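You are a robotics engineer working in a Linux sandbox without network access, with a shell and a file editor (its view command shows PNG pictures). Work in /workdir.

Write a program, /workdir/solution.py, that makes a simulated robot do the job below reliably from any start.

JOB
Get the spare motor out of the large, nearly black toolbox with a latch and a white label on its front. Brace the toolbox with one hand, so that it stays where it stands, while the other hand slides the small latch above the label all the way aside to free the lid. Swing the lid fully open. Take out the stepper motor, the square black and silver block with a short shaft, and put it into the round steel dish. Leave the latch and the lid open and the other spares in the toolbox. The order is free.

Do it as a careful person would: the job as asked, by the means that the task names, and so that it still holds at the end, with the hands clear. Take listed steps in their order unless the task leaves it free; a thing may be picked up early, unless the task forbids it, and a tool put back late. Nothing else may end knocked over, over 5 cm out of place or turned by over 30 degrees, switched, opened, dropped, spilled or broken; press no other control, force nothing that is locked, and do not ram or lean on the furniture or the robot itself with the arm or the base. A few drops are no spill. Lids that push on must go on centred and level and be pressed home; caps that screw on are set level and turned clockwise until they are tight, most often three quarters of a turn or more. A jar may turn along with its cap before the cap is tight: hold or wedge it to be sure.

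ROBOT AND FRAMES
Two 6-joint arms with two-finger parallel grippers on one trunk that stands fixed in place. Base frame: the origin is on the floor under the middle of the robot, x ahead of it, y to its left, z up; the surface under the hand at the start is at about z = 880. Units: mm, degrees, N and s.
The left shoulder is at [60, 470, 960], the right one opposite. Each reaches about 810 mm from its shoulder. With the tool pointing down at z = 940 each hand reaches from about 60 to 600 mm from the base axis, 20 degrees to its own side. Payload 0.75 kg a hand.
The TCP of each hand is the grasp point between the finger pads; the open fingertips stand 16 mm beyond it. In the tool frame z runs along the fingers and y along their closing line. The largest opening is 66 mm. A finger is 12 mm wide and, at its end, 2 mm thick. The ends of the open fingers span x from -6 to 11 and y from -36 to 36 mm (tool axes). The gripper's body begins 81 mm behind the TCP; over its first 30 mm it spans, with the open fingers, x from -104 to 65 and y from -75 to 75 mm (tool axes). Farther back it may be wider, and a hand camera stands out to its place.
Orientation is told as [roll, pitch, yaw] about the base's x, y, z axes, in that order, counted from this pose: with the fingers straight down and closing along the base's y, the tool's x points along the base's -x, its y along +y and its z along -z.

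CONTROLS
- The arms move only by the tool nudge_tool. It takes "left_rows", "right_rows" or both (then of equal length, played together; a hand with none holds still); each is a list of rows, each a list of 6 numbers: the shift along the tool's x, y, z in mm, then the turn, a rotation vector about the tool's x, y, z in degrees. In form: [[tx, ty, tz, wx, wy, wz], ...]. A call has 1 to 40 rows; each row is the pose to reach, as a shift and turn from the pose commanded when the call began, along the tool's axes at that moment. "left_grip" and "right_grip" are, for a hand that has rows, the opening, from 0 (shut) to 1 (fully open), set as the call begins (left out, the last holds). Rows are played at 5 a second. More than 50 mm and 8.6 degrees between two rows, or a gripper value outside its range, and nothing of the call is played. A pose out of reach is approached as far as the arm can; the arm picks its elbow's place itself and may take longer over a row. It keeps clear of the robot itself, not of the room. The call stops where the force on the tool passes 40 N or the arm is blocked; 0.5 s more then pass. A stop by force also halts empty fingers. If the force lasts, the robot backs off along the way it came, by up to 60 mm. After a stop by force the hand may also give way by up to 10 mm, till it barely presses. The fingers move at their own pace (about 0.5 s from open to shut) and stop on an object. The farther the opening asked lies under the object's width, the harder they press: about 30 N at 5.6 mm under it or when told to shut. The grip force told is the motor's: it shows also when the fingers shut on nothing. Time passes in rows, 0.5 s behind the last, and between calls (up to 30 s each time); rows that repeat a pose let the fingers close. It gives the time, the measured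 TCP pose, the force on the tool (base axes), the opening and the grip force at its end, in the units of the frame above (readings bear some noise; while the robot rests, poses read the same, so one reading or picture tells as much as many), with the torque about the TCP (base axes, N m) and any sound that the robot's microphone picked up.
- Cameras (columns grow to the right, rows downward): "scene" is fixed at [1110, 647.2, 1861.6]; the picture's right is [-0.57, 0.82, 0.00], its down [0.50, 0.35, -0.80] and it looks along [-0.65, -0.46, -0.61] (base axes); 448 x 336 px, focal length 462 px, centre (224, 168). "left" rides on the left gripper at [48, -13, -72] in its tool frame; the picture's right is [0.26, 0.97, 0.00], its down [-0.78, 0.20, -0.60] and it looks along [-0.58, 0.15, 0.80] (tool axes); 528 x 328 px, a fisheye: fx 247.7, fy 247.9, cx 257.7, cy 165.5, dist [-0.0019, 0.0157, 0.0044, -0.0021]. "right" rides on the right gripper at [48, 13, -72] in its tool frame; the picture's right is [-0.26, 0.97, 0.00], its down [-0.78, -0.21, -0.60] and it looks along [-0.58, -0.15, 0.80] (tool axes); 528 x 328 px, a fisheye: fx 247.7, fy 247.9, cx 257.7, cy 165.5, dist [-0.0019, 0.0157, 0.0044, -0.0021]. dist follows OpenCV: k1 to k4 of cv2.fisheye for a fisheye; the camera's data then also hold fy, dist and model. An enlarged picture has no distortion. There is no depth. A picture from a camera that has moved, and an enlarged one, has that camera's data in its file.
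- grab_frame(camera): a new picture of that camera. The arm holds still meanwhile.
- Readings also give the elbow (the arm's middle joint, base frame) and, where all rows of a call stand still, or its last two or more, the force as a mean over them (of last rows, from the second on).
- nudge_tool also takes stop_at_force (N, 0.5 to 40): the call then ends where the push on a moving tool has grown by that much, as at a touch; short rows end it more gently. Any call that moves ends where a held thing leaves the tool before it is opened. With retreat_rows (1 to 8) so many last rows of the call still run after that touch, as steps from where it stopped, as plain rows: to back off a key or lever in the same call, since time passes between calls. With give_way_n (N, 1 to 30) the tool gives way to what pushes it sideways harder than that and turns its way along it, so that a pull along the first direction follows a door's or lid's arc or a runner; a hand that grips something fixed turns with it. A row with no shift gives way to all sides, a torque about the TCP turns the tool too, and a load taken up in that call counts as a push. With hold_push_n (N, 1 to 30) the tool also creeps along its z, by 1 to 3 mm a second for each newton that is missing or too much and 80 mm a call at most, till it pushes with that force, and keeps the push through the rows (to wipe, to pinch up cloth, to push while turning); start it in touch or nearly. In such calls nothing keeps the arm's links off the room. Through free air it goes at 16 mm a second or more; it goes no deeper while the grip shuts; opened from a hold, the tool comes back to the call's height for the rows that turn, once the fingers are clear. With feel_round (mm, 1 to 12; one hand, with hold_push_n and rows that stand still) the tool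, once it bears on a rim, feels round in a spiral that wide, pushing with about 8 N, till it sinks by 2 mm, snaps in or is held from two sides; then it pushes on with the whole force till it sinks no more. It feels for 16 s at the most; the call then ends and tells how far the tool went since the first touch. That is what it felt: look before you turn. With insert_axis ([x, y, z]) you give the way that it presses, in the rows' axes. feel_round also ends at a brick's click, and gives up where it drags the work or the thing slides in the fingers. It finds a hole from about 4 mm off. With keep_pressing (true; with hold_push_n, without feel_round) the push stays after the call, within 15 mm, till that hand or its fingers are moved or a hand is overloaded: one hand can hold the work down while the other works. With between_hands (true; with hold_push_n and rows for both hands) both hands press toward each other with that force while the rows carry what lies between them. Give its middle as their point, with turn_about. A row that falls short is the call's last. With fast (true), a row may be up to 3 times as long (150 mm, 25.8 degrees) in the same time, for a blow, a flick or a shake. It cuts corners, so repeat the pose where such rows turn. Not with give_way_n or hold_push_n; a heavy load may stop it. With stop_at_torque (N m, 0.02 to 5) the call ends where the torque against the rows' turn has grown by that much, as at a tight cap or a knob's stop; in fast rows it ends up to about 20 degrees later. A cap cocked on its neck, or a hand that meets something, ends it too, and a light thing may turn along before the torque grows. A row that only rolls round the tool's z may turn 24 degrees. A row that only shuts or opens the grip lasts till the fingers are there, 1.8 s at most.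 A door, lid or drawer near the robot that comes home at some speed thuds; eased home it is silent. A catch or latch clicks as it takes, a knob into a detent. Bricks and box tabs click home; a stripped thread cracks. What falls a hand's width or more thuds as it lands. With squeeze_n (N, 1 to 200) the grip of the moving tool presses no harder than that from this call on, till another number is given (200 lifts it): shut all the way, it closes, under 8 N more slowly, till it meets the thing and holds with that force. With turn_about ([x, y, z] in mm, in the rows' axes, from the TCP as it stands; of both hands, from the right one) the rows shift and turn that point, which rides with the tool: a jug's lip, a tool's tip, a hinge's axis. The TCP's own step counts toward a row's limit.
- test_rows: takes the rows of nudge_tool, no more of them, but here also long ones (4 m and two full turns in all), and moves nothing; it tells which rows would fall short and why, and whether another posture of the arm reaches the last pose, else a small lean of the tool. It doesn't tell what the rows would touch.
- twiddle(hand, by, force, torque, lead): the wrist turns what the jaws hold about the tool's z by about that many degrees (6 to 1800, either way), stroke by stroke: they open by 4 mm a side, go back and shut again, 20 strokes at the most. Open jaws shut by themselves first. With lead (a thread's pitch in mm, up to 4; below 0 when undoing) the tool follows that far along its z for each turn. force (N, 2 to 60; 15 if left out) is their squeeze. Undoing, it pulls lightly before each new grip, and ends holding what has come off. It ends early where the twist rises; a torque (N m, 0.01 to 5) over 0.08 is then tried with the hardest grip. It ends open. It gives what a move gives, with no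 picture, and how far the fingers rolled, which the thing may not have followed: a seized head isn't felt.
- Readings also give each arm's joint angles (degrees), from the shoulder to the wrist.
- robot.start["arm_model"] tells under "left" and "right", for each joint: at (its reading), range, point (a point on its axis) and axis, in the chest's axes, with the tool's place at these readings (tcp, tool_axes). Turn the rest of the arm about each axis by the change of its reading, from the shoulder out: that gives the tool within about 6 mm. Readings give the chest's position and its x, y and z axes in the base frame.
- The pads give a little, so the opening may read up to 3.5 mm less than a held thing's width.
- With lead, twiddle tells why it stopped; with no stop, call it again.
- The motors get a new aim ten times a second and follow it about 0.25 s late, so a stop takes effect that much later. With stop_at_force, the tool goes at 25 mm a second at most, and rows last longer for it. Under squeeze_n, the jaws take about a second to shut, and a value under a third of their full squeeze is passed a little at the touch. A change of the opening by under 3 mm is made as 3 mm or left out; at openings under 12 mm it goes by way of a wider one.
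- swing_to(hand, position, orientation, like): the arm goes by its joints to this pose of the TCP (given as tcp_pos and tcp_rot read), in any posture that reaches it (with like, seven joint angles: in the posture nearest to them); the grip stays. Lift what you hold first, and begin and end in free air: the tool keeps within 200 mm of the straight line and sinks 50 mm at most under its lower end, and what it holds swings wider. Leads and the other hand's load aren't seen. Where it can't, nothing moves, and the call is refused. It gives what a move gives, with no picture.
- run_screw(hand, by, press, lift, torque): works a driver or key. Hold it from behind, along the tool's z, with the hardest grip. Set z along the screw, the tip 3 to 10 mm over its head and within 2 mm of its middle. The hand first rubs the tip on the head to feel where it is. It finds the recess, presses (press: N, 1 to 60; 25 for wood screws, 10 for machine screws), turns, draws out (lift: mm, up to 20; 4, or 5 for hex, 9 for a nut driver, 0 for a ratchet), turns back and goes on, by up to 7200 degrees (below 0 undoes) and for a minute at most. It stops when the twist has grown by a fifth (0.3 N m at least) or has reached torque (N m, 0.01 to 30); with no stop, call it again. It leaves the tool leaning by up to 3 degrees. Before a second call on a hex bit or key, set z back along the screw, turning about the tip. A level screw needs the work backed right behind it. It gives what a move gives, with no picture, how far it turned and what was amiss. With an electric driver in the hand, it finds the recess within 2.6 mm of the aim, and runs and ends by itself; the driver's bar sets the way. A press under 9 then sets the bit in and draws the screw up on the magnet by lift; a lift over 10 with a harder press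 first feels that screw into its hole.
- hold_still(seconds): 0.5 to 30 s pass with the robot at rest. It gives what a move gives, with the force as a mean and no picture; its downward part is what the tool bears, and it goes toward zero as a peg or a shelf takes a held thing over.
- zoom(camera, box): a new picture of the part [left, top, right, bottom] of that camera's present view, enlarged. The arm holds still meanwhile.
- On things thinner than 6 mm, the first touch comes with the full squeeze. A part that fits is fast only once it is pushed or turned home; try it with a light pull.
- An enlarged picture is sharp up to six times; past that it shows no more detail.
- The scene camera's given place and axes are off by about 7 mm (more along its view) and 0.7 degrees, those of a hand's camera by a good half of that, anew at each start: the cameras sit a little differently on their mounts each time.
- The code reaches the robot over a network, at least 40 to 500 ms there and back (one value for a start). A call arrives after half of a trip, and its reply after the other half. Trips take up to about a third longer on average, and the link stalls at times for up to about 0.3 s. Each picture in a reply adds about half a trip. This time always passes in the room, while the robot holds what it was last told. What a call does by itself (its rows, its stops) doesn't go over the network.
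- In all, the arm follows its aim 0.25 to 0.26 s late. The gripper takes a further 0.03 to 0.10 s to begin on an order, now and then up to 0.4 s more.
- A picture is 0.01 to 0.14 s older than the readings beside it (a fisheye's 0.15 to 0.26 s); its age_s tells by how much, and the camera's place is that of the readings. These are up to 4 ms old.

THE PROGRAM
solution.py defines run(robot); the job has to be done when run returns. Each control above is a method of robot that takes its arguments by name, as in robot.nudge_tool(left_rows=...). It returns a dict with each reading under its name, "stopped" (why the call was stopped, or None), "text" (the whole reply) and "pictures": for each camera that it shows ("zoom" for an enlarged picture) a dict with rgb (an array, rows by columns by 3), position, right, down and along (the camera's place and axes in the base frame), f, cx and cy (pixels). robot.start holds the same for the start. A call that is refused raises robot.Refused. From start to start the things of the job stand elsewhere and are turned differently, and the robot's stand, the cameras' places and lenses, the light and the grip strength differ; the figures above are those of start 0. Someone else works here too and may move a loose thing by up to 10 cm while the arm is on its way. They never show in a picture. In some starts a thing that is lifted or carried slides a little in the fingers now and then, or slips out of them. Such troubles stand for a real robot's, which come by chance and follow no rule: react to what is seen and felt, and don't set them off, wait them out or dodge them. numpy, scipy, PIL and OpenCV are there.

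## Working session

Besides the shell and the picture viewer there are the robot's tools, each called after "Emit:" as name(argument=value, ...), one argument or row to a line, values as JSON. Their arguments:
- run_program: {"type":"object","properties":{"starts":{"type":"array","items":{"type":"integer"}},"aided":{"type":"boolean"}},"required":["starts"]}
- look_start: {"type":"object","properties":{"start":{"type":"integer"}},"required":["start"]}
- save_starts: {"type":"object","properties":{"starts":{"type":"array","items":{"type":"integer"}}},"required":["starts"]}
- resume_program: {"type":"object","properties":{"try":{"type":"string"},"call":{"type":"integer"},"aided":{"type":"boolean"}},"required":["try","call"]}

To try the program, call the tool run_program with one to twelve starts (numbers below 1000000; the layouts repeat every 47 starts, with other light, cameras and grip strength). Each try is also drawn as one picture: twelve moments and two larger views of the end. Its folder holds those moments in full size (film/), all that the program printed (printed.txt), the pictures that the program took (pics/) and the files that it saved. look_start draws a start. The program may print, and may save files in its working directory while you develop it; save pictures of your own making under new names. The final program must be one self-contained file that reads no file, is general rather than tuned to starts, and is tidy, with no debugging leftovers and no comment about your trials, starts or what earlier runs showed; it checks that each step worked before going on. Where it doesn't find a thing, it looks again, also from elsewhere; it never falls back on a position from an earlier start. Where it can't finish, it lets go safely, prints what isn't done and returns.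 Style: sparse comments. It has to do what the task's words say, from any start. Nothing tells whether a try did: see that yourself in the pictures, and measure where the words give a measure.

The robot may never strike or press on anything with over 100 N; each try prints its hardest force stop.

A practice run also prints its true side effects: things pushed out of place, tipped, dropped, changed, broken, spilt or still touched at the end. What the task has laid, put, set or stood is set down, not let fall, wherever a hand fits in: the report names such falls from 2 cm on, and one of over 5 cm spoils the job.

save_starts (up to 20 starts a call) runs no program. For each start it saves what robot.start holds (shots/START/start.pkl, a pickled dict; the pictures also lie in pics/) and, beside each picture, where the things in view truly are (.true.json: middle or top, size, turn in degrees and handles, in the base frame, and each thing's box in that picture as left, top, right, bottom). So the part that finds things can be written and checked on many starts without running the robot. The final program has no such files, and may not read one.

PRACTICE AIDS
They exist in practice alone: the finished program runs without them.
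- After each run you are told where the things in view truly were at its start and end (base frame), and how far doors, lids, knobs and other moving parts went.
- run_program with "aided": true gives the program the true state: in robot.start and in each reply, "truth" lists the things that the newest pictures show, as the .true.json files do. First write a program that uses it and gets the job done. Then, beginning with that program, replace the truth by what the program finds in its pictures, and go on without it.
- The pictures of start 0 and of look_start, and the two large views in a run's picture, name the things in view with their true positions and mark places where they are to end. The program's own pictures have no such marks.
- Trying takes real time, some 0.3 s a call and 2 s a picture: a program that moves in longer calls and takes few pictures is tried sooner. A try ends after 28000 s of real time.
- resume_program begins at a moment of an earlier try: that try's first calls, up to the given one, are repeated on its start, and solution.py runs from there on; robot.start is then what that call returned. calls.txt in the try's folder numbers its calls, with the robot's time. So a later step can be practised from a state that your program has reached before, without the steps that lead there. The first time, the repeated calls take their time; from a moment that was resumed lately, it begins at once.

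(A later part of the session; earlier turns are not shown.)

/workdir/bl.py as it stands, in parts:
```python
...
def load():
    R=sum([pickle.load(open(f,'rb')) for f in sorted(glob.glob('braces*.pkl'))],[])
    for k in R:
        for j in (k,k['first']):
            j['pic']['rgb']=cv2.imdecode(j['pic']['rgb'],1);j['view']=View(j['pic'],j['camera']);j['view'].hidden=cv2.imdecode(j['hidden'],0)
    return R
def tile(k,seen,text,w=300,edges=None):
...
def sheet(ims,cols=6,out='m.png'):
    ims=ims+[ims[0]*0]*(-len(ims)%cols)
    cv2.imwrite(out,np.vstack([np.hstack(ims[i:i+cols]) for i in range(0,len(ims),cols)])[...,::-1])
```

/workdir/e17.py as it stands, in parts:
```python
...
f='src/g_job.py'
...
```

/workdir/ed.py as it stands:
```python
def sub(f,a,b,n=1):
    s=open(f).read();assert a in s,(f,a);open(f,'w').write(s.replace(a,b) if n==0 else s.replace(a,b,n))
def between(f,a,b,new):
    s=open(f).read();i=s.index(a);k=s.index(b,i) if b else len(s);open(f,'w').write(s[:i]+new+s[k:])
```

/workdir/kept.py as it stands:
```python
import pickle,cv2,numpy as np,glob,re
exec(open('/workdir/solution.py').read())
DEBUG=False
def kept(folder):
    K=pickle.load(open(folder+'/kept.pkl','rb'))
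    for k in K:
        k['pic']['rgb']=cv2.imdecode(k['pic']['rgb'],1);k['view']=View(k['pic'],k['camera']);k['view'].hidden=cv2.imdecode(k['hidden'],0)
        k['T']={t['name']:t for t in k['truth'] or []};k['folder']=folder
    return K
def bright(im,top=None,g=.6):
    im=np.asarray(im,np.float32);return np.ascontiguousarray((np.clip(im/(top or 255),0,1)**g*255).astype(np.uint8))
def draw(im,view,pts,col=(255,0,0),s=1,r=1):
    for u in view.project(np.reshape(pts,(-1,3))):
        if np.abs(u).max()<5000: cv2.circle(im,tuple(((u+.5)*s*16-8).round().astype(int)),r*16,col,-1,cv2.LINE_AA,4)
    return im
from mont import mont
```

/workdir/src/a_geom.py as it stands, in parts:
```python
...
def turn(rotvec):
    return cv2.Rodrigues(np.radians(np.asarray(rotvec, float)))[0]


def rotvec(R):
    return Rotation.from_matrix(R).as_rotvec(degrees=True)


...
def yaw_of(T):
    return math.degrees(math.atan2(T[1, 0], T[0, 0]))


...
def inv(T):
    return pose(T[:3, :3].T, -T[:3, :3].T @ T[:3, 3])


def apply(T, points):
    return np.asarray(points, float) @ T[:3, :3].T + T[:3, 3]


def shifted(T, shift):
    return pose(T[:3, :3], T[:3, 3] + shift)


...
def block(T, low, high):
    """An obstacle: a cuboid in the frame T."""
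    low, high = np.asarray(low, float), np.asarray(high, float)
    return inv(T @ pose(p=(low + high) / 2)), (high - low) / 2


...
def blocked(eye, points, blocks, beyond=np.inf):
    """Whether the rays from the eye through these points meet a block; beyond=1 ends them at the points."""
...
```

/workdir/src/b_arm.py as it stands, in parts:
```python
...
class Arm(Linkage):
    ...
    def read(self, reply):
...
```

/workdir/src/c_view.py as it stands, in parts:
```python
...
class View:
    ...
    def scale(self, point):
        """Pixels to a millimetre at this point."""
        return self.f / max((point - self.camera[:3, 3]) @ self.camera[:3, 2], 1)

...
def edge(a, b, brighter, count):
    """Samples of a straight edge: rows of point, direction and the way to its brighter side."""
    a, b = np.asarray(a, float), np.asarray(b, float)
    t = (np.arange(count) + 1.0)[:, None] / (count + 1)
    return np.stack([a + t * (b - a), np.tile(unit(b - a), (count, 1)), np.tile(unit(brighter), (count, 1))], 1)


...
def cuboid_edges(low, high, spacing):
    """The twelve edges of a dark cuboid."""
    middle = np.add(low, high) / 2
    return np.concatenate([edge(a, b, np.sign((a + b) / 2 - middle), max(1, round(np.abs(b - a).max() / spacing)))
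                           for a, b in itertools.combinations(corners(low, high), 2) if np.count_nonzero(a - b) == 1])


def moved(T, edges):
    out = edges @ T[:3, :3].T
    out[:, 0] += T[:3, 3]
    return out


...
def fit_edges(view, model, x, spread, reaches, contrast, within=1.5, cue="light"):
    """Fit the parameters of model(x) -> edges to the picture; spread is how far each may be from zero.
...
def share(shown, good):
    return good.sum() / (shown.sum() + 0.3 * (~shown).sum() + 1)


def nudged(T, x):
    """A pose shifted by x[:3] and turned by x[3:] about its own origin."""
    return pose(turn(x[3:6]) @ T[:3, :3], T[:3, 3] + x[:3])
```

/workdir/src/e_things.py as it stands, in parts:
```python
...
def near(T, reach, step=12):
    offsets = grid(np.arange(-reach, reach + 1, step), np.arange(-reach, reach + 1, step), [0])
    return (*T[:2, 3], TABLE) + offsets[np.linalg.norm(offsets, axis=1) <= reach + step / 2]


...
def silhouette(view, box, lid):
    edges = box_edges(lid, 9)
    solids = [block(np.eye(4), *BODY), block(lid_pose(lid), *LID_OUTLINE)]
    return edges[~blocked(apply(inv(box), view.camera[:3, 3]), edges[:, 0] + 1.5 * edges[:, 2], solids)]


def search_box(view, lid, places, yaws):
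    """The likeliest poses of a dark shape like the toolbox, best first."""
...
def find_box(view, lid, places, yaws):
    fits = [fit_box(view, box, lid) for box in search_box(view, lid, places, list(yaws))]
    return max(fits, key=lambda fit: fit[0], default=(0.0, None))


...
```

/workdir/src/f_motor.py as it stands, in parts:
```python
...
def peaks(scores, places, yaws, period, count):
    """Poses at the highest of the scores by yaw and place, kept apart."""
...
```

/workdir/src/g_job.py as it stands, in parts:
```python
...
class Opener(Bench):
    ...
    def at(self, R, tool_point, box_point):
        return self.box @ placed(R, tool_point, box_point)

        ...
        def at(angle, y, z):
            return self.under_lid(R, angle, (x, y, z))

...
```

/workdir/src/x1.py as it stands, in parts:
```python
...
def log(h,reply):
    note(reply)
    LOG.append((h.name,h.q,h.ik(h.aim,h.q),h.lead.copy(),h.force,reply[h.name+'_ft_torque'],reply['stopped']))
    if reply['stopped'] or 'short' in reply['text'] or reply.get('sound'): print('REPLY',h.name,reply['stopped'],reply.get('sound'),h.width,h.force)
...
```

View /workdir/m.png

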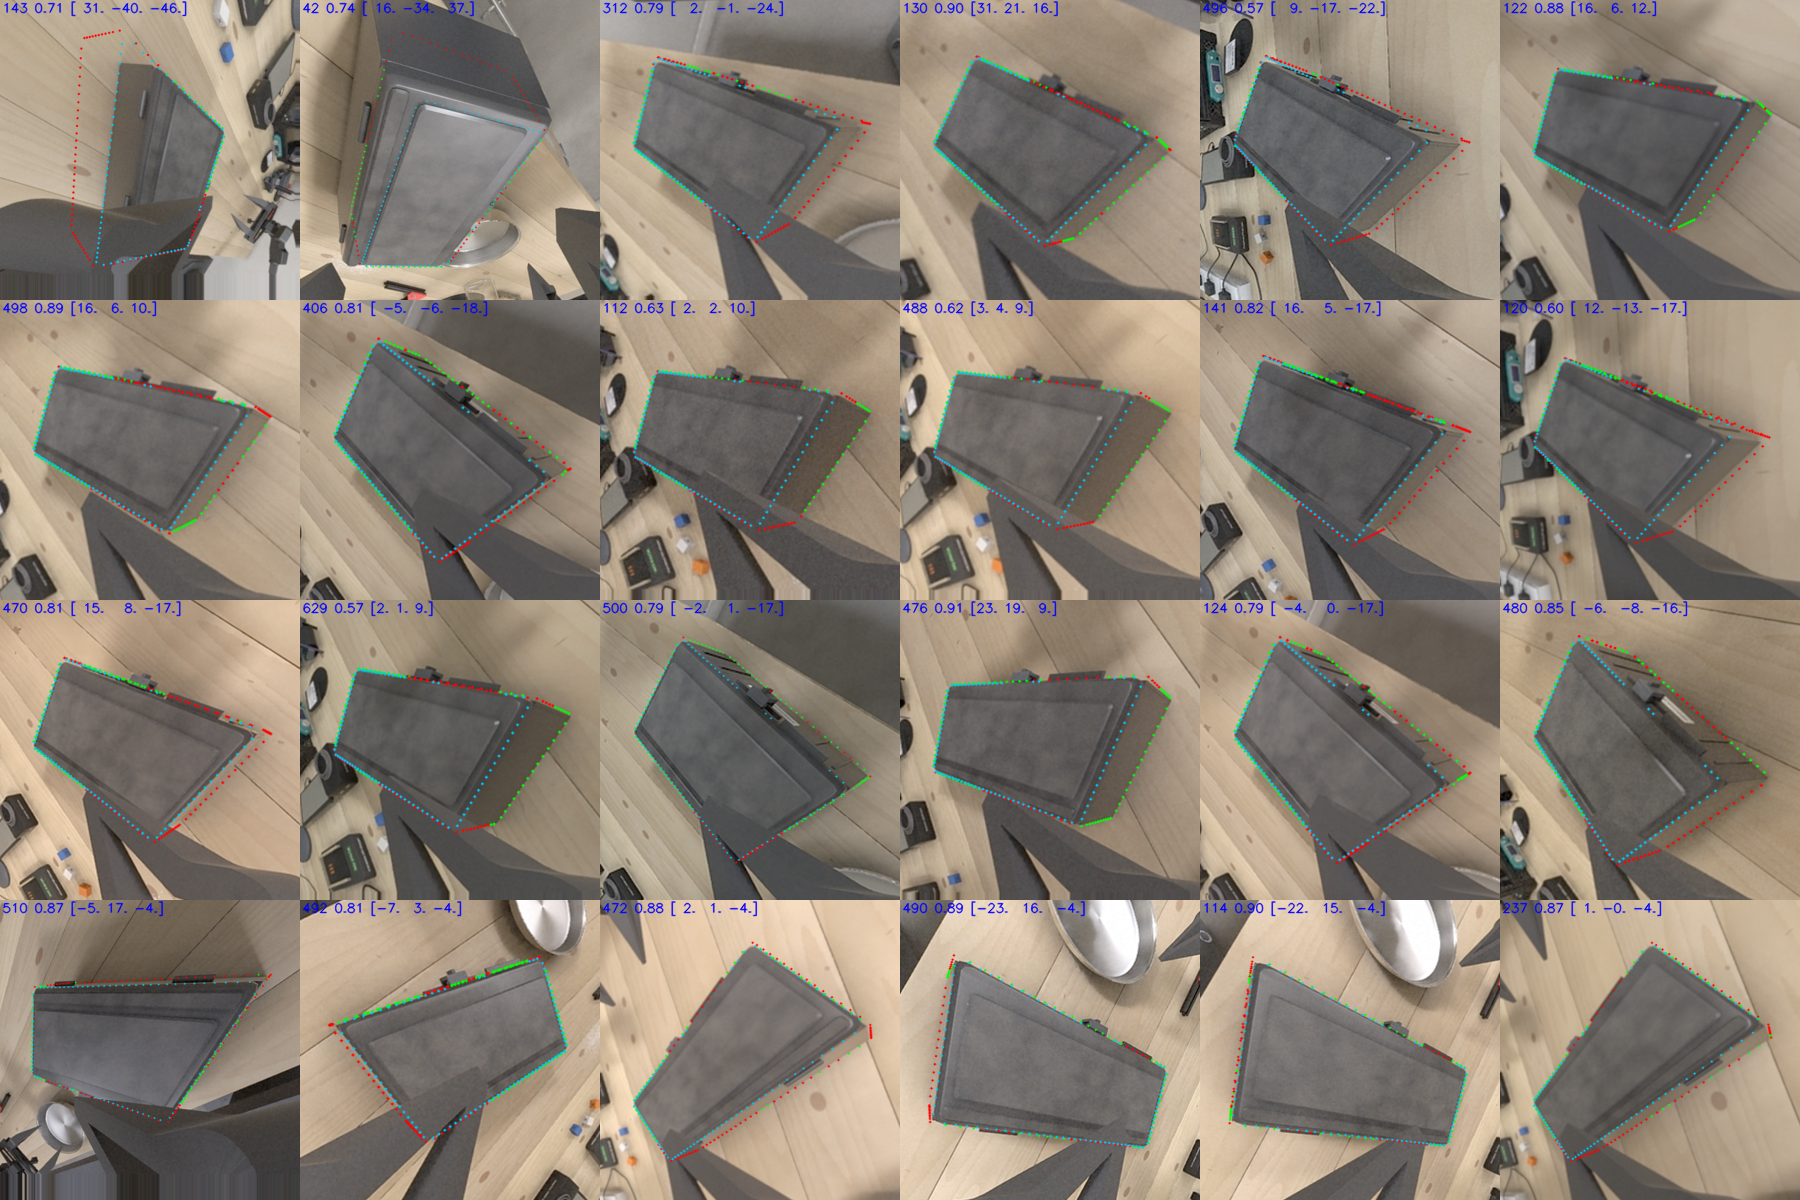

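```bash
cd /workdir && cat > rim.py <<'E'
RZ,RI=97.0,1.0
def rim_edges(spacing=7):
    a,b,c,d=np.array([[-115+RI,-63+RI,RZ],[115-RI,-63+RI,RZ],[115-RI,67-RI,RZ],[-115+RI,67-RI,RZ]])
    e=np.concatenate([edge(p,q,o,round(math.dist(p,q)/spacing)) for p,q,o in ((a,b,-Y),(b,c,X),(c,d,Y),(d,a,-X))])
    x,y=e[:,0,0],e[:,0,1]
    return e[~((y<-60)&((np.abs(x)<15)|(np.abs(x+58)<30)))]
def wobbled(view,box,x):
    return view.camera@inv(nudged(shifted(view.camera,-4.5*Z),x))@box
def foot(view,box):
    e=silhouette(view,box,0)
    eye=apply(inv(box),view.camera[:3,3])
    return e[(e[:,0,2]<60)&~blocked(eye,e[:,0]-7*e[:,2]*(1,1,0),[block(np.eye(4),(-115,-63,96),(115,67,98))])]
def fit_rim(view,box,start,spread,body=True):
    rim=rim_edges();scale=view.scale(box[:3,3])
    x=start
    for reaches in ((16,10),(6,4,2.5)):
        edges=np.r_[rim,foot(view,wobbled(view,box,x))] if body else rim
        x,shown,good=fit_edges(view,lambda x:moved(wobbled(view,box,x),edges),x,spread,scale*np.array(reaches),0.18,max(1.5,2*scale),'glow')
    n=len(rim)
    return share(shown[:n],good[:n])+0.4*good[n:].sum()/n,x
def search_rim2(view,box,count=6):
    rim=rim_edges(16);shine=np.log(view.glow+12)
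    places=near(box,66,6);yaws=yaw_of(box)+np.arange(-12,13,3);scores=[]
    for yaw in yaws:
        inside,outside=(view.at(shine,places[:,None]+(rim[:,0]+d*rim[:,2])@turn(yaw*Z).T,np.nan) for d in (-8,8))
        scores.append(np.nan_to_num(np.clip(outside-inside,-0.3,0.6),nan=0.2).mean(1))
    return list(peaks(np.array(scores),places,yaws,360,count))
def find_lid(view,box,spread,body=True):
    fits=[]
    for c in search_rim2(view,box):
        cam=box@inv(c)@view.camera
        start=np.r_[(cam-view.camera)[:3,3],rotvec(cam[:3,:3]@view.camera[:3,:3].T)]
        fits.append(fit_rim(view,box,start,spread,body))
    q,x=max(fits,key=lambda f:f[0])
    return q,wobbled(view,box,x),x
E
cat > t86.py <<'E'
exec(open('bl.py').read());exec(open('rim.py').read())
R=[k for k in load() if k['st'] not in('42','143')]
V={'loose':([30,30,20,4,4,5],False),'loosebody':([30,30,20,4,4,5],True),'tight':([4,4,1.2,.7,.7,.9],False),'tightbody':([4,4,1.2,.7,.7,.9],True)}
res={}
for name,a in V.items():
    out=[]
    for k in R:
        view,box=k['view'],k['box']
        view.camera=k['reading']@inv(k['tool'])@k['camera']
        q,seen,x=find_lid(view,box,*a)
        out.append((k['st'],q,x,seen,k,apply(inv(box),apply(seen,(-72,-36,105)))))
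    res[name]=out
    A=np.array([np.r_[o[2],o[1]] for o in out]);print(name,np.median(A,0),A.std(0),np.sort(A[:,6])[:8])
old=[]
for k in R:
    q,seen=find_box(k['view'],0,near(k['box'],60,10),yaw_of(k['box'])+np.arange(-12,13,4));old.append((0,q,0,seen,k,apply(inv(k['box']),apply(seen,(-72,-36,105)))))
res['old']=old
ref=np.array([o[5] for o in res['tightbody']])
for name in res:
    d=np.array([o[5] for o in res[name]])-ref;print(name,d.std(0),np.abs(d).max(0))
out=res['tightbody'];d=np.linalg.norm(np.array([o[5] for o in res['tight']])-ref,axis=1)
order=list(np.argsort(-d)[:6])+list(np.argsort([o[1] for o in out])[:6])
sheet([tile(o[4],o[3],'%s %.2f %s'%(o[0],o[1],o[2].round()),w=450,edges=rim_edges()) for o in [out[i] for i in order]],4)
E
python3 t86.py
```

```text
loose [ 1.91  4.26 -0.07 -0.19  0.34  0.32  0.87] [11.51 11.44  6.95  2.27  2.11  1.67  0.08] [0.56 0.57 0.59 0.6  0.61 0.62 0.62 0.63]
loosebody [ 4.19  4.06  2.03 -0.25  0.89  0.18  0.92] [11.97  9.7   7.08  2.16  2.26  1.64  0.08] [0.65 0.67 0.69 0.69 0.7  0.71 0.72 0.74]
tight [ 1.75  1.57 -0.18  0.04 -0.1  -0.04  0.79] [6.97 5.7  1.15 1.49 1.18 1.22 0.13] [0.24 0.37 0.43 0.45 0.5  0.51 0.52 0.54]
tightbody [ 0.99  1.36  0.01  0.01 -0.07  0.17  0.83] [7.05 5.13 1.29 1.61 1.23 1.26 0.14] [0.36 0.4  0.42 0.48 0.49 0.51 0.52 0.56]
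loose [6.49 3.77 5.83] [38.54 13.76 21.01]
loosebody [4.09 3.33 5.47] [18.14 17.06 21.89]
tight [3.08 2.88 1.44] [14.54 24.04  8.2 ]
tightbody [0. 0. 0.] [0. 0. 0.]
old [10.47  8.25 10.12] [52.66 32.3  43.79]
```

View /workdir/m.png

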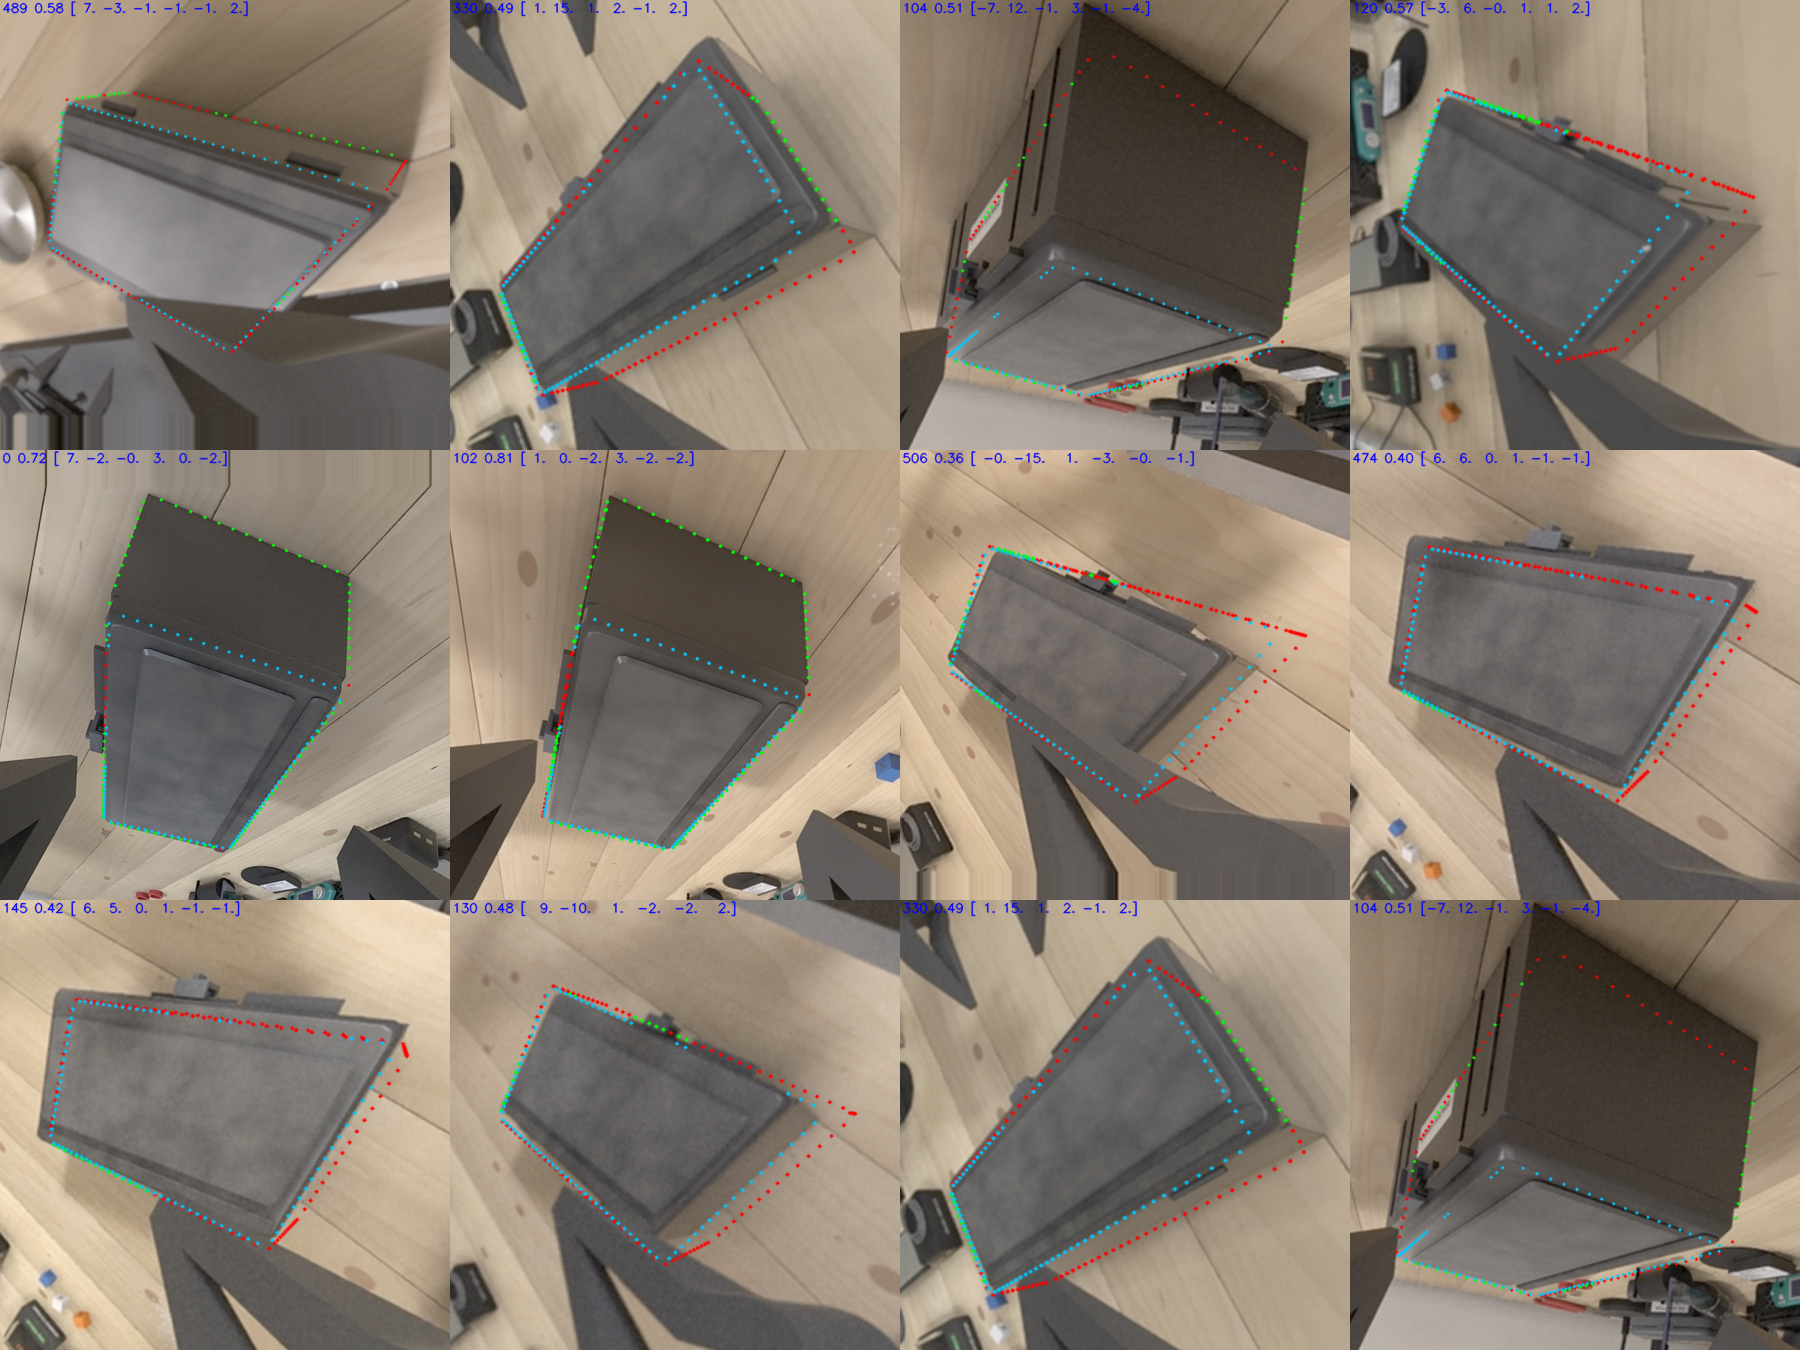

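```bash
cd /workdir && python3 - <<'E'
exec(open('ed.py').read())
sub('rim.py',"for reaches in ((16,10),(6,4,2.5)):","for reaches,spread in zip(((16,10),(6,4,2.5)),spread):")
between('t86.py',"V={","res={}","""L=[30,30,20,4,4,5];M=[30,30,8,4,4,5]
V={'loose':((L,L),False),'loosebody':((L,L),True),'z3':((M,[15,15,3,2,2,3]),True),'tight':((M,[15,15,1.5,2,2,3]),False),'tightbody':((M,[15,15,1.5,2,2,3]),True)}
""")
E
grep -c "res={}" t86.py; python3 t86.py
```

```text
1
loose [ 1.91  4.26 -0.07 -0.19  0.34  0.32  0.87] [11.51 11.44  6.95  2.27  2.11  1.67  0.08] [0.56 0.57 0.59 0.6  0.61 0.62 0.62 0.63]
loosebody [ 4.19  4.06  2.03 -0.25  0.89  0.18  0.92] [11.97  9.7   7.08  2.16  2.26  1.64  0.08] [0.65 0.67 0.69 0.69 0.7  0.71 0.72 0.74]
z3 [ 0.61  3.68  1.22 -0.21  0.12  0.4   0.91] [11.22  8.82  3.56  2.32  1.76  1.65  0.09] [0.64 0.65 0.67 0.68 0.68 0.69 0.71 0.71]
tight [ 0.97  4.56 -0.03 -0.12  0.36  0.39  0.86] [11.12 10.46  0.71  2.42  1.77  1.6   0.08] [0.54 0.56 0.56 0.57 0.6  0.65 0.66 0.67]
tightbody [-0.03  3.38  0.27 -0.23  0.49  0.38  0.89] [11.84  9.22  1.27  2.37  1.84  1.64  0.09] [0.61 0.64 0.65 0.66 0.66 0.68 0.68 0.69]
loose [6.42 3.44 4.9 ] [56.53 30.63 20.26]
loosebody [4.57 1.43 4.74] [36.13  9.22 16.07]
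z3 [3.15 1.01 2.27] [35.38  6.18 11.8 ]
tight [5.64 2.01 2.11] [35.63 17.67 10.58]
tightbody [0. 0. 0.] [0. 0. 0.]
old [10.89  8.28 10.08] [52.79 32.77 39.67]
```

View /workdir/m.png

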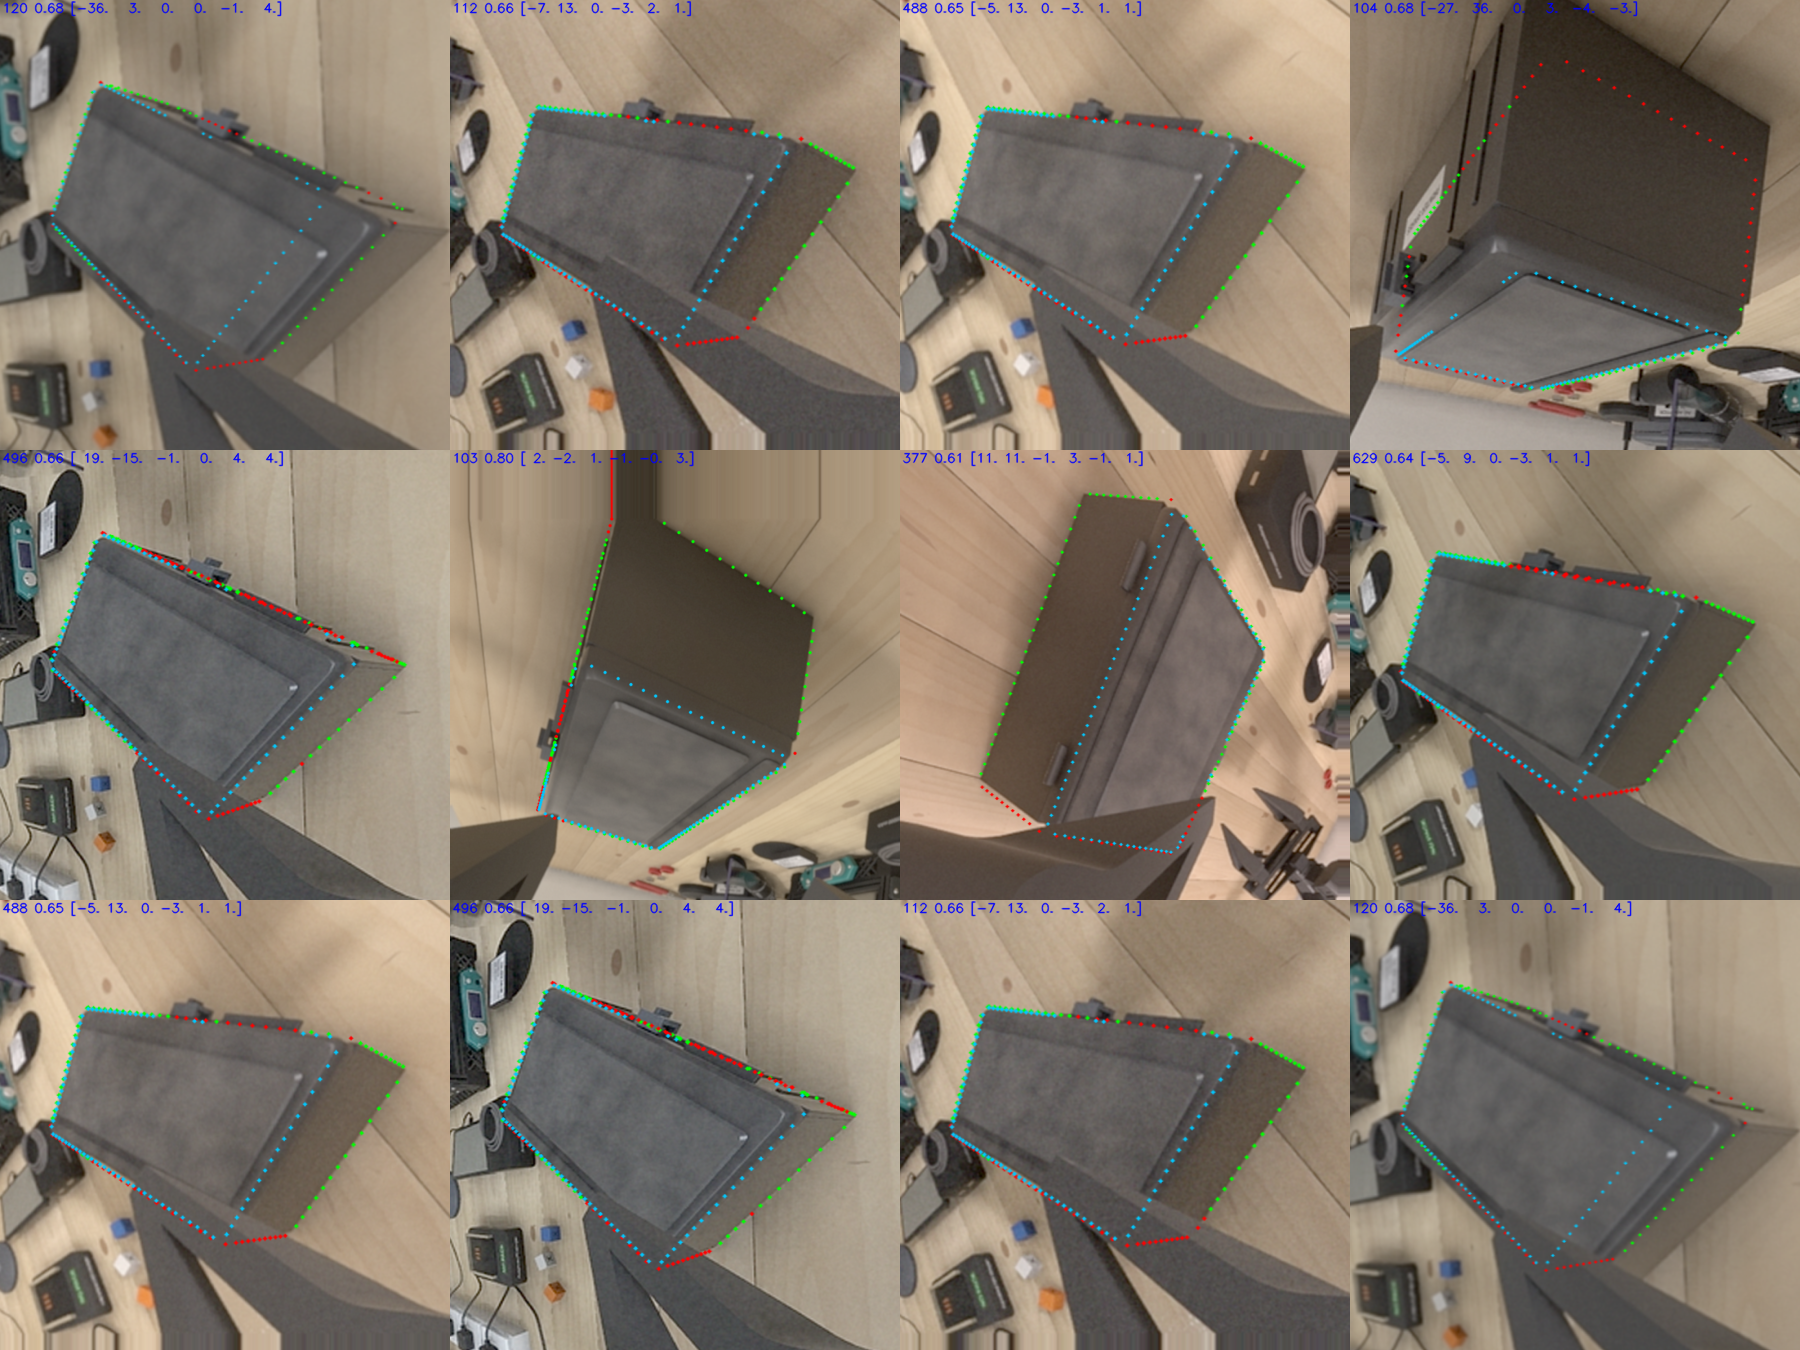

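```bash
cd /workdir && python3 - <<'E'
exec(open('ed.py').read())
sub('rim.py',"scale*np.array(reaches),0.18,","scale*np.array(reaches),CON,")
sub('rim.py',"for c in search_rim2(view,box):","for c in search_rim2(view,box)+search_box(view,0,near(box,60,10),list(yaw_of(box)+np.arange(-12,13,4))):")
sub('rim.py',"key=lambda f:f[0])","key=lambda f:f[0]-0.008*np.sum(np.square(f[1]/(12,12,4,2.3,2.3,2.3))))")
between('t86.py',"V={","res={}","""V={'c18':((M,[15,15,2,2,2,3]),True),'c07':((M,[15,15,2,2,2,3]),True),'tight':((M,[15,15,2,2,2,3]),False),'tightbody':((M,[15,15,2,2,2,3]),True)}
""")
sub('t86.py',"    out=[]\n","    out=[];CON={'c18':0.18,'c07':0.07}.get(name,0.11)\n")
sub('t86.py',"order=list(np.argsort(-d)[:6])+list(np.argsort([o[1] for o in out])[:6])","""order=list(dict.fromkeys(list(np.argsort(-d)[:4])+list(np.argsort([o[1] for o in out])[:6])+list(np.argsort([-np.sum(np.square(o[2]/(12,12,4,2.3,2.3,2.3))) for o in out])[:12])))[:16]""")
sub('t86.py',"w=450","w=400")
E
python3 t86.py
```

```text
c18 [ 0.19  3.64  0.43 -0.28  0.61  0.28  0.9 ] [11.33  9.52  2.22  2.3   1.8   1.65  0.09] [0.64 0.67 0.67 0.67 0.68 0.68 0.69 0.7 ]
c07 [ 0.19  2.56  0.45 -0.28  0.46  0.34  0.93] [11.68 10.49  2.42  2.3   1.78  1.62  0.09] [0.69 0.7  0.72 0.72 0.73 0.74 0.74 0.78]
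tight [ 0.98  4.39  0.06 -0.17  0.26  0.42  0.87] [10.84  9.52  1.11  2.36  1.66  1.57  0.06] [0.62 0.64 0.66 0.71 0.71 0.72 0.72 0.72]
tightbody [ 0.96  3.01  0.44 -0.01  0.56  0.32  0.92] [11.35 10.3   2.39  2.33  1.78  1.63  0.09] [0.64 0.67 0.68 0.71 0.72 0.72 0.72 0.75]
c18 [1.94 2.17 1.68] [12.81 17.89  9.72]
c07 [2.89 0.92 1.13] [25.75  6.64  8.64]
tight [2.72 1.32 1.49] [23.47  6.91  7.62]
tightbody [0. 0. 0.] [0. 0. 0.]
old [10.32  8.57  9.6 ] [52.57 34.09 39.35]
```

View /workdir/m.png

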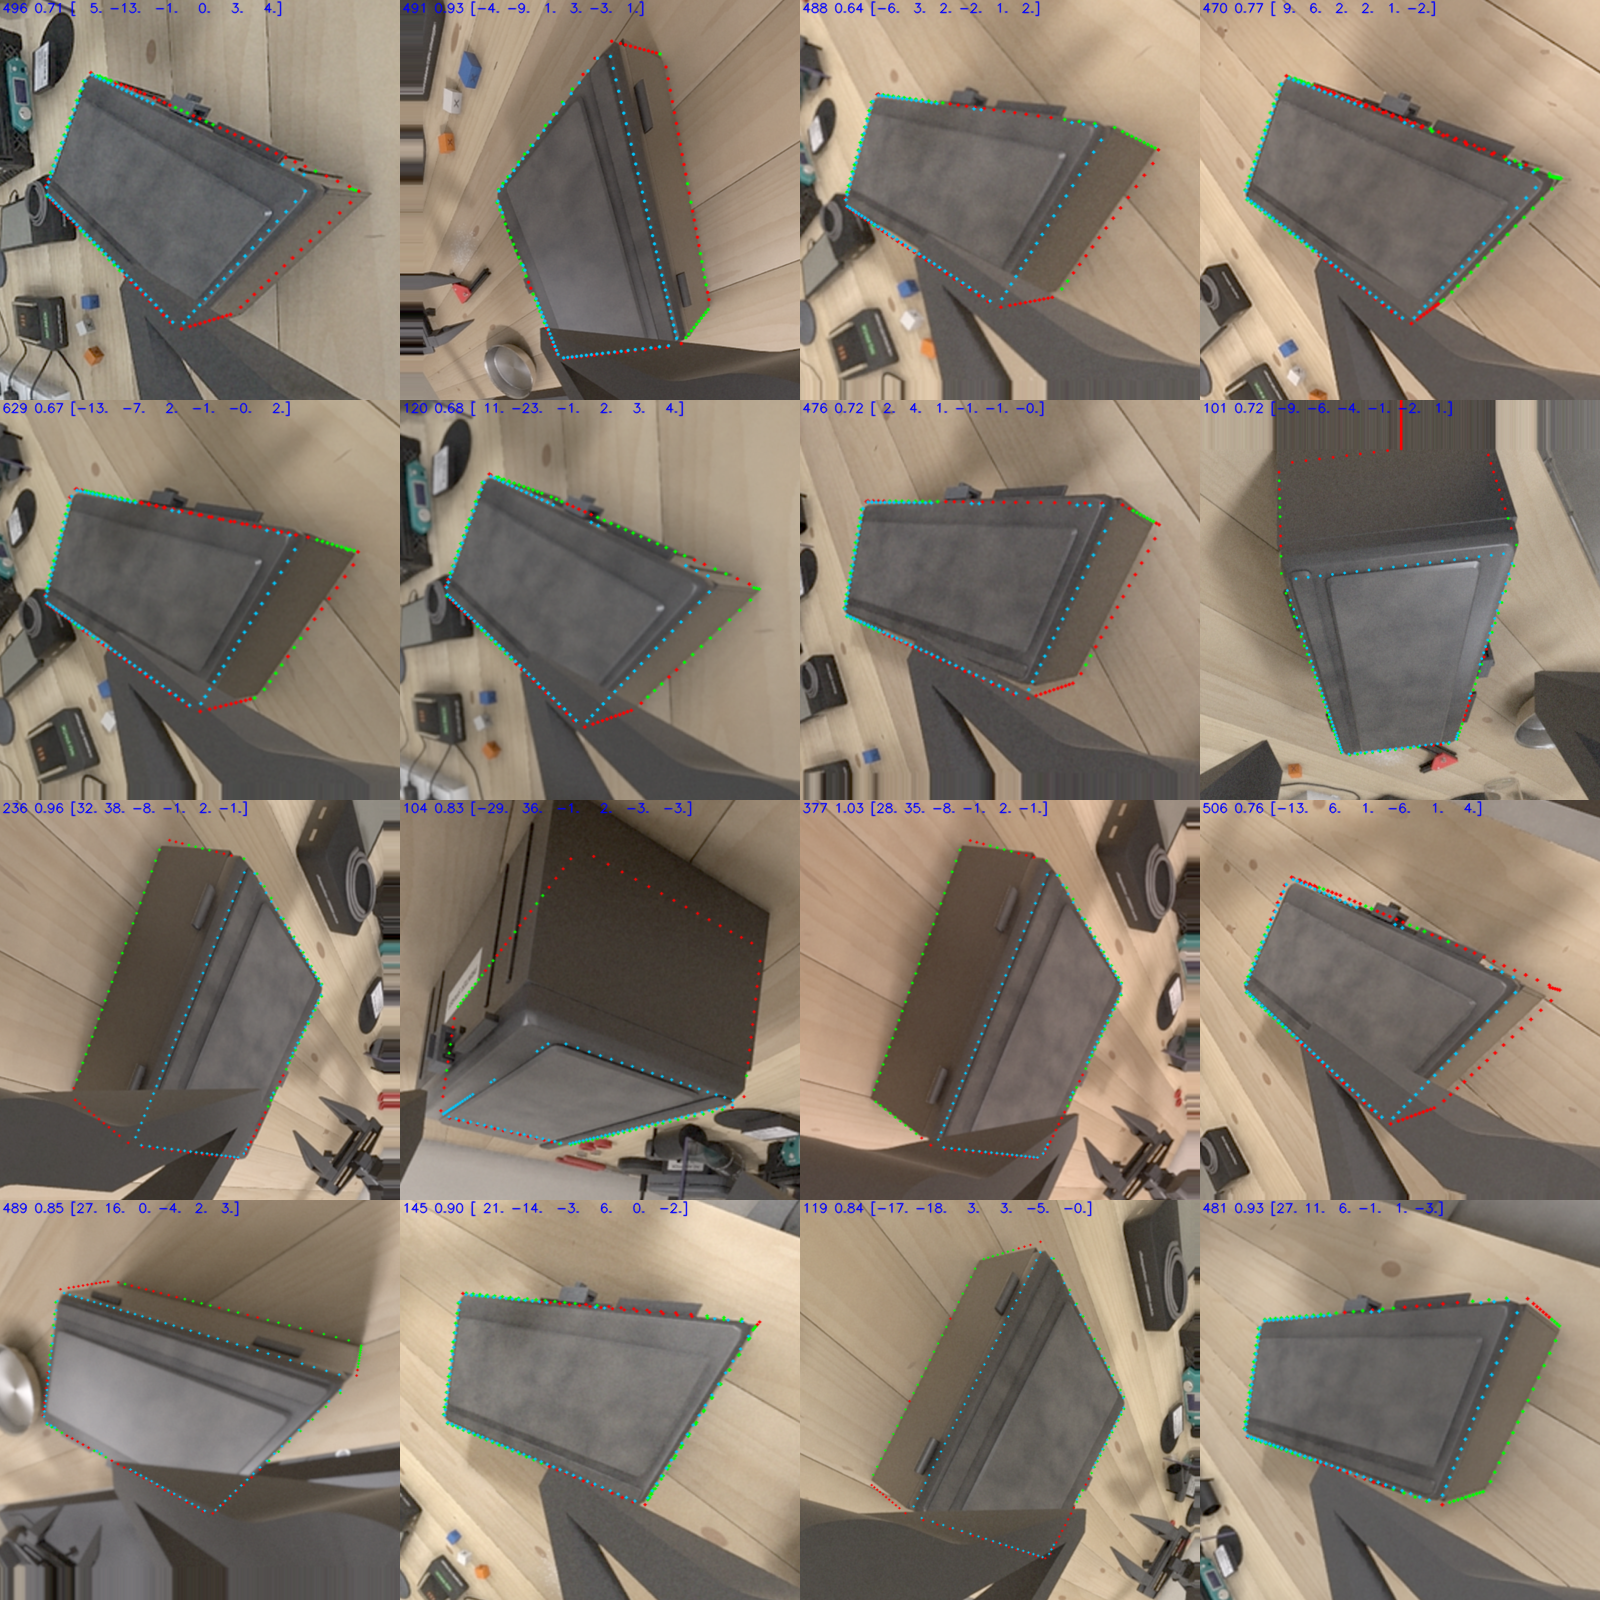

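```bash
cd /workdir && cat > rim.py <<'E'
def lid_and_foot(view, box):
    """The outline of the shut lid, less its fittings, and what the body adds to it."""
    eye, lid = apply(inv(box), view.camera[:3, 3]), [block(np.eye(4), *LIDO)]
    rim, body = cuboid_edges(*LIDO, 7), silhouette(view, box, 0)
    x, y = rim[:, 0, 0], rim[:, 0, 1]
    rim = rim[~blocked(eye, rim[:, 0] + 1.5 * rim[:, 2], lid) & ((y > -60) | (x > 15) | (x < -88))]
    return rim, body[~blocked(eye, body[:, 0] - 7 * body[:, 2] * (1, 1, 0), lid) & (body[:, 0, 2] < 60)]
def rim_edges(): return None
def wobbled(view,box,x):
    return view.camera@inv(nudged(shifted(view.camera,-4.5*Z),x))@box
def fit_rim(view,box,start,spread,body=True):
    scale=view.scale(box[:3,3])
    x=start
    for reaches,spread in zip(((16,10),(6,4,2.5)),spread):
        rim,foot=lid_and_foot(view,wobbled(view,box,x))
        edges=np.r_[rim,foot] if body else rim
        x,shown,good=fit_edges(view,lambda x:moved(wobbled(view,box,x),edges),x,spread,scale*np.array(reaches),CON,max(1.5,2*scale),'glow')
    n=len(rim)
    return share(shown[:n],good[:n])+0.4*good[n:].sum()/n,x
def search_rim2(view,box,count=6):
    rim=lid_and_foot(view,box)[0][::2];shine=np.log(view.glow+12)
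    places=near(box,66,6);yaws=yaw_of(box)+np.arange(-12,13,3);scores=[]
    for yaw in yaws:
        inside,outside=(view.at(shine,places[:,None]+(rim[:,0]+d*rim[:,2]*(1,1,0))@turn(yaw*Z).T,np.nan) for d in (-8,8))
        scores.append(np.nan_to_num(np.clip(outside-inside,-0.3,0.6),nan=0.2).mean(1))
    return list(peaks(np.array(scores),places,yaws,360,count))
def find_lid(view,box,spread,body=True):
    fits=[]
    for c in search_rim2(view,box)+search_box(view,0,near(box,60,10),list(yaw_of(box)+np.arange(-12,13,4))):
        cam=box@inv(c)@view.camera
        start=np.r_[(cam-view.camera)[:3,3],rotvec(cam[:3,:3]@view.camera[:3,:3].T)]
        fits.append(fit_rim(view,box,start,spread,body))
    q,x=max(fits,key=lambda f:f[0]-0.008*np.sum(np.square(f[1]/(12,12,4,2.3,2.3,2.3))))
    return q,wobbled(view,box,x),x
E
python3 - <<'E'
exec(open('ed.py').read())
between('t86.py',"V={","res={}","""LO=[30,30,20,4,4,5]
V={'l88':((M,LO),True),'l91':((M,LO),True),'l94':((M,LO),True),'c18':((M,[15,15,2,2,2,3]),True),'c07':((M,[15,15,2,2,2,3]),True),'tight':((M,[15,15,2,2,2,3]),False),'tightbody':((M,[15,15,2,2,2,3]),True)}
""")
sub('t86.py',"get(name,0.11)\n","get(name,0.11);LIDO=((-114.5,-62.5,{'l88':88,'l94':94}.get(name,91)),(114.5,66.5,97.5))\n")
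sub('t86.py',"edges=rim_edges()","edges=lid_and_foot(o[4]['view'],o[3])[0]")
E
python3 t86.py
```

```text
l88 [ 0.85  5.11  2.28 -0.67  0.72  0.22  0.91] [12.2  10.91  5.7   2.33  2.06  1.59  0.1 ] [0.51 0.53 0.64 0.65 0.73 0.74 0.76 0.76]
l91 [ 2.31  5.73  2.53 -0.58  0.89  0.18  0.92] [12.11 11.81  6.18  2.33  2.01  1.61  0.08] [0.66 0.74 0.75 0.75 0.76 0.76 0.78 0.78]
l94 [ 3.09  4.42  3.49 -0.5   1.06  0.26  0.91] [12.01 11.51  6.02  2.31  2.07  1.64  0.08] [0.69 0.73 0.73 0.73 0.73 0.75 0.75 0.76]
c18 [-0.51  4.51  0.59 -0.35  0.19  0.34  0.87] [11.44  9.9   1.7   2.32  1.76  1.56  0.09] [0.5  0.63 0.65 0.65 0.68 0.69 0.71 0.72]
c07 [ 0.24  4.97  0.5  -0.44  0.24  0.35  0.9 ] [11.94 10.12  2.13  2.22  1.79  1.59  0.09] [0.52 0.68 0.69 0.69 0.73 0.74 0.74 0.75]
tight [-2.12  4.46  0.31 -0.81 -0.03  0.27  0.86] [11.19 10.76  1.33  2.28  1.7   1.56  0.07] [0.52 0.58 0.66 0.7  0.7  0.71 0.71 0.71]
tightbody [ 0.3   5.48  0.5  -0.45  0.24  0.35  0.9 ] [11.76 10.17  2.1   2.26  1.73  1.57  0.09] [0.52 0.66 0.67 0.68 0.71 0.74 0.75 0.76]
l88 [5.67 3.4  4.18] [35.7  36.12 14.87]
l91 [3.57 3.79 3.45] [35.52 41.26 13.24]
l94 [3.99 4.64 3.57] [36.   40.29 12.47]
c18 [4.33 0.95 1.46] [35.8   7.61 12.16]
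c07 [2.83 0.6  0.74] [19.06  3.72  5.33]
tight [4.91 4.58 1.91] [35.8  50.29 11.99]
tightbody [0. 0. 0.] [0. 0. 0.]
old [11.56  9.32  9.81] [52.67 40.3  38.53]
```

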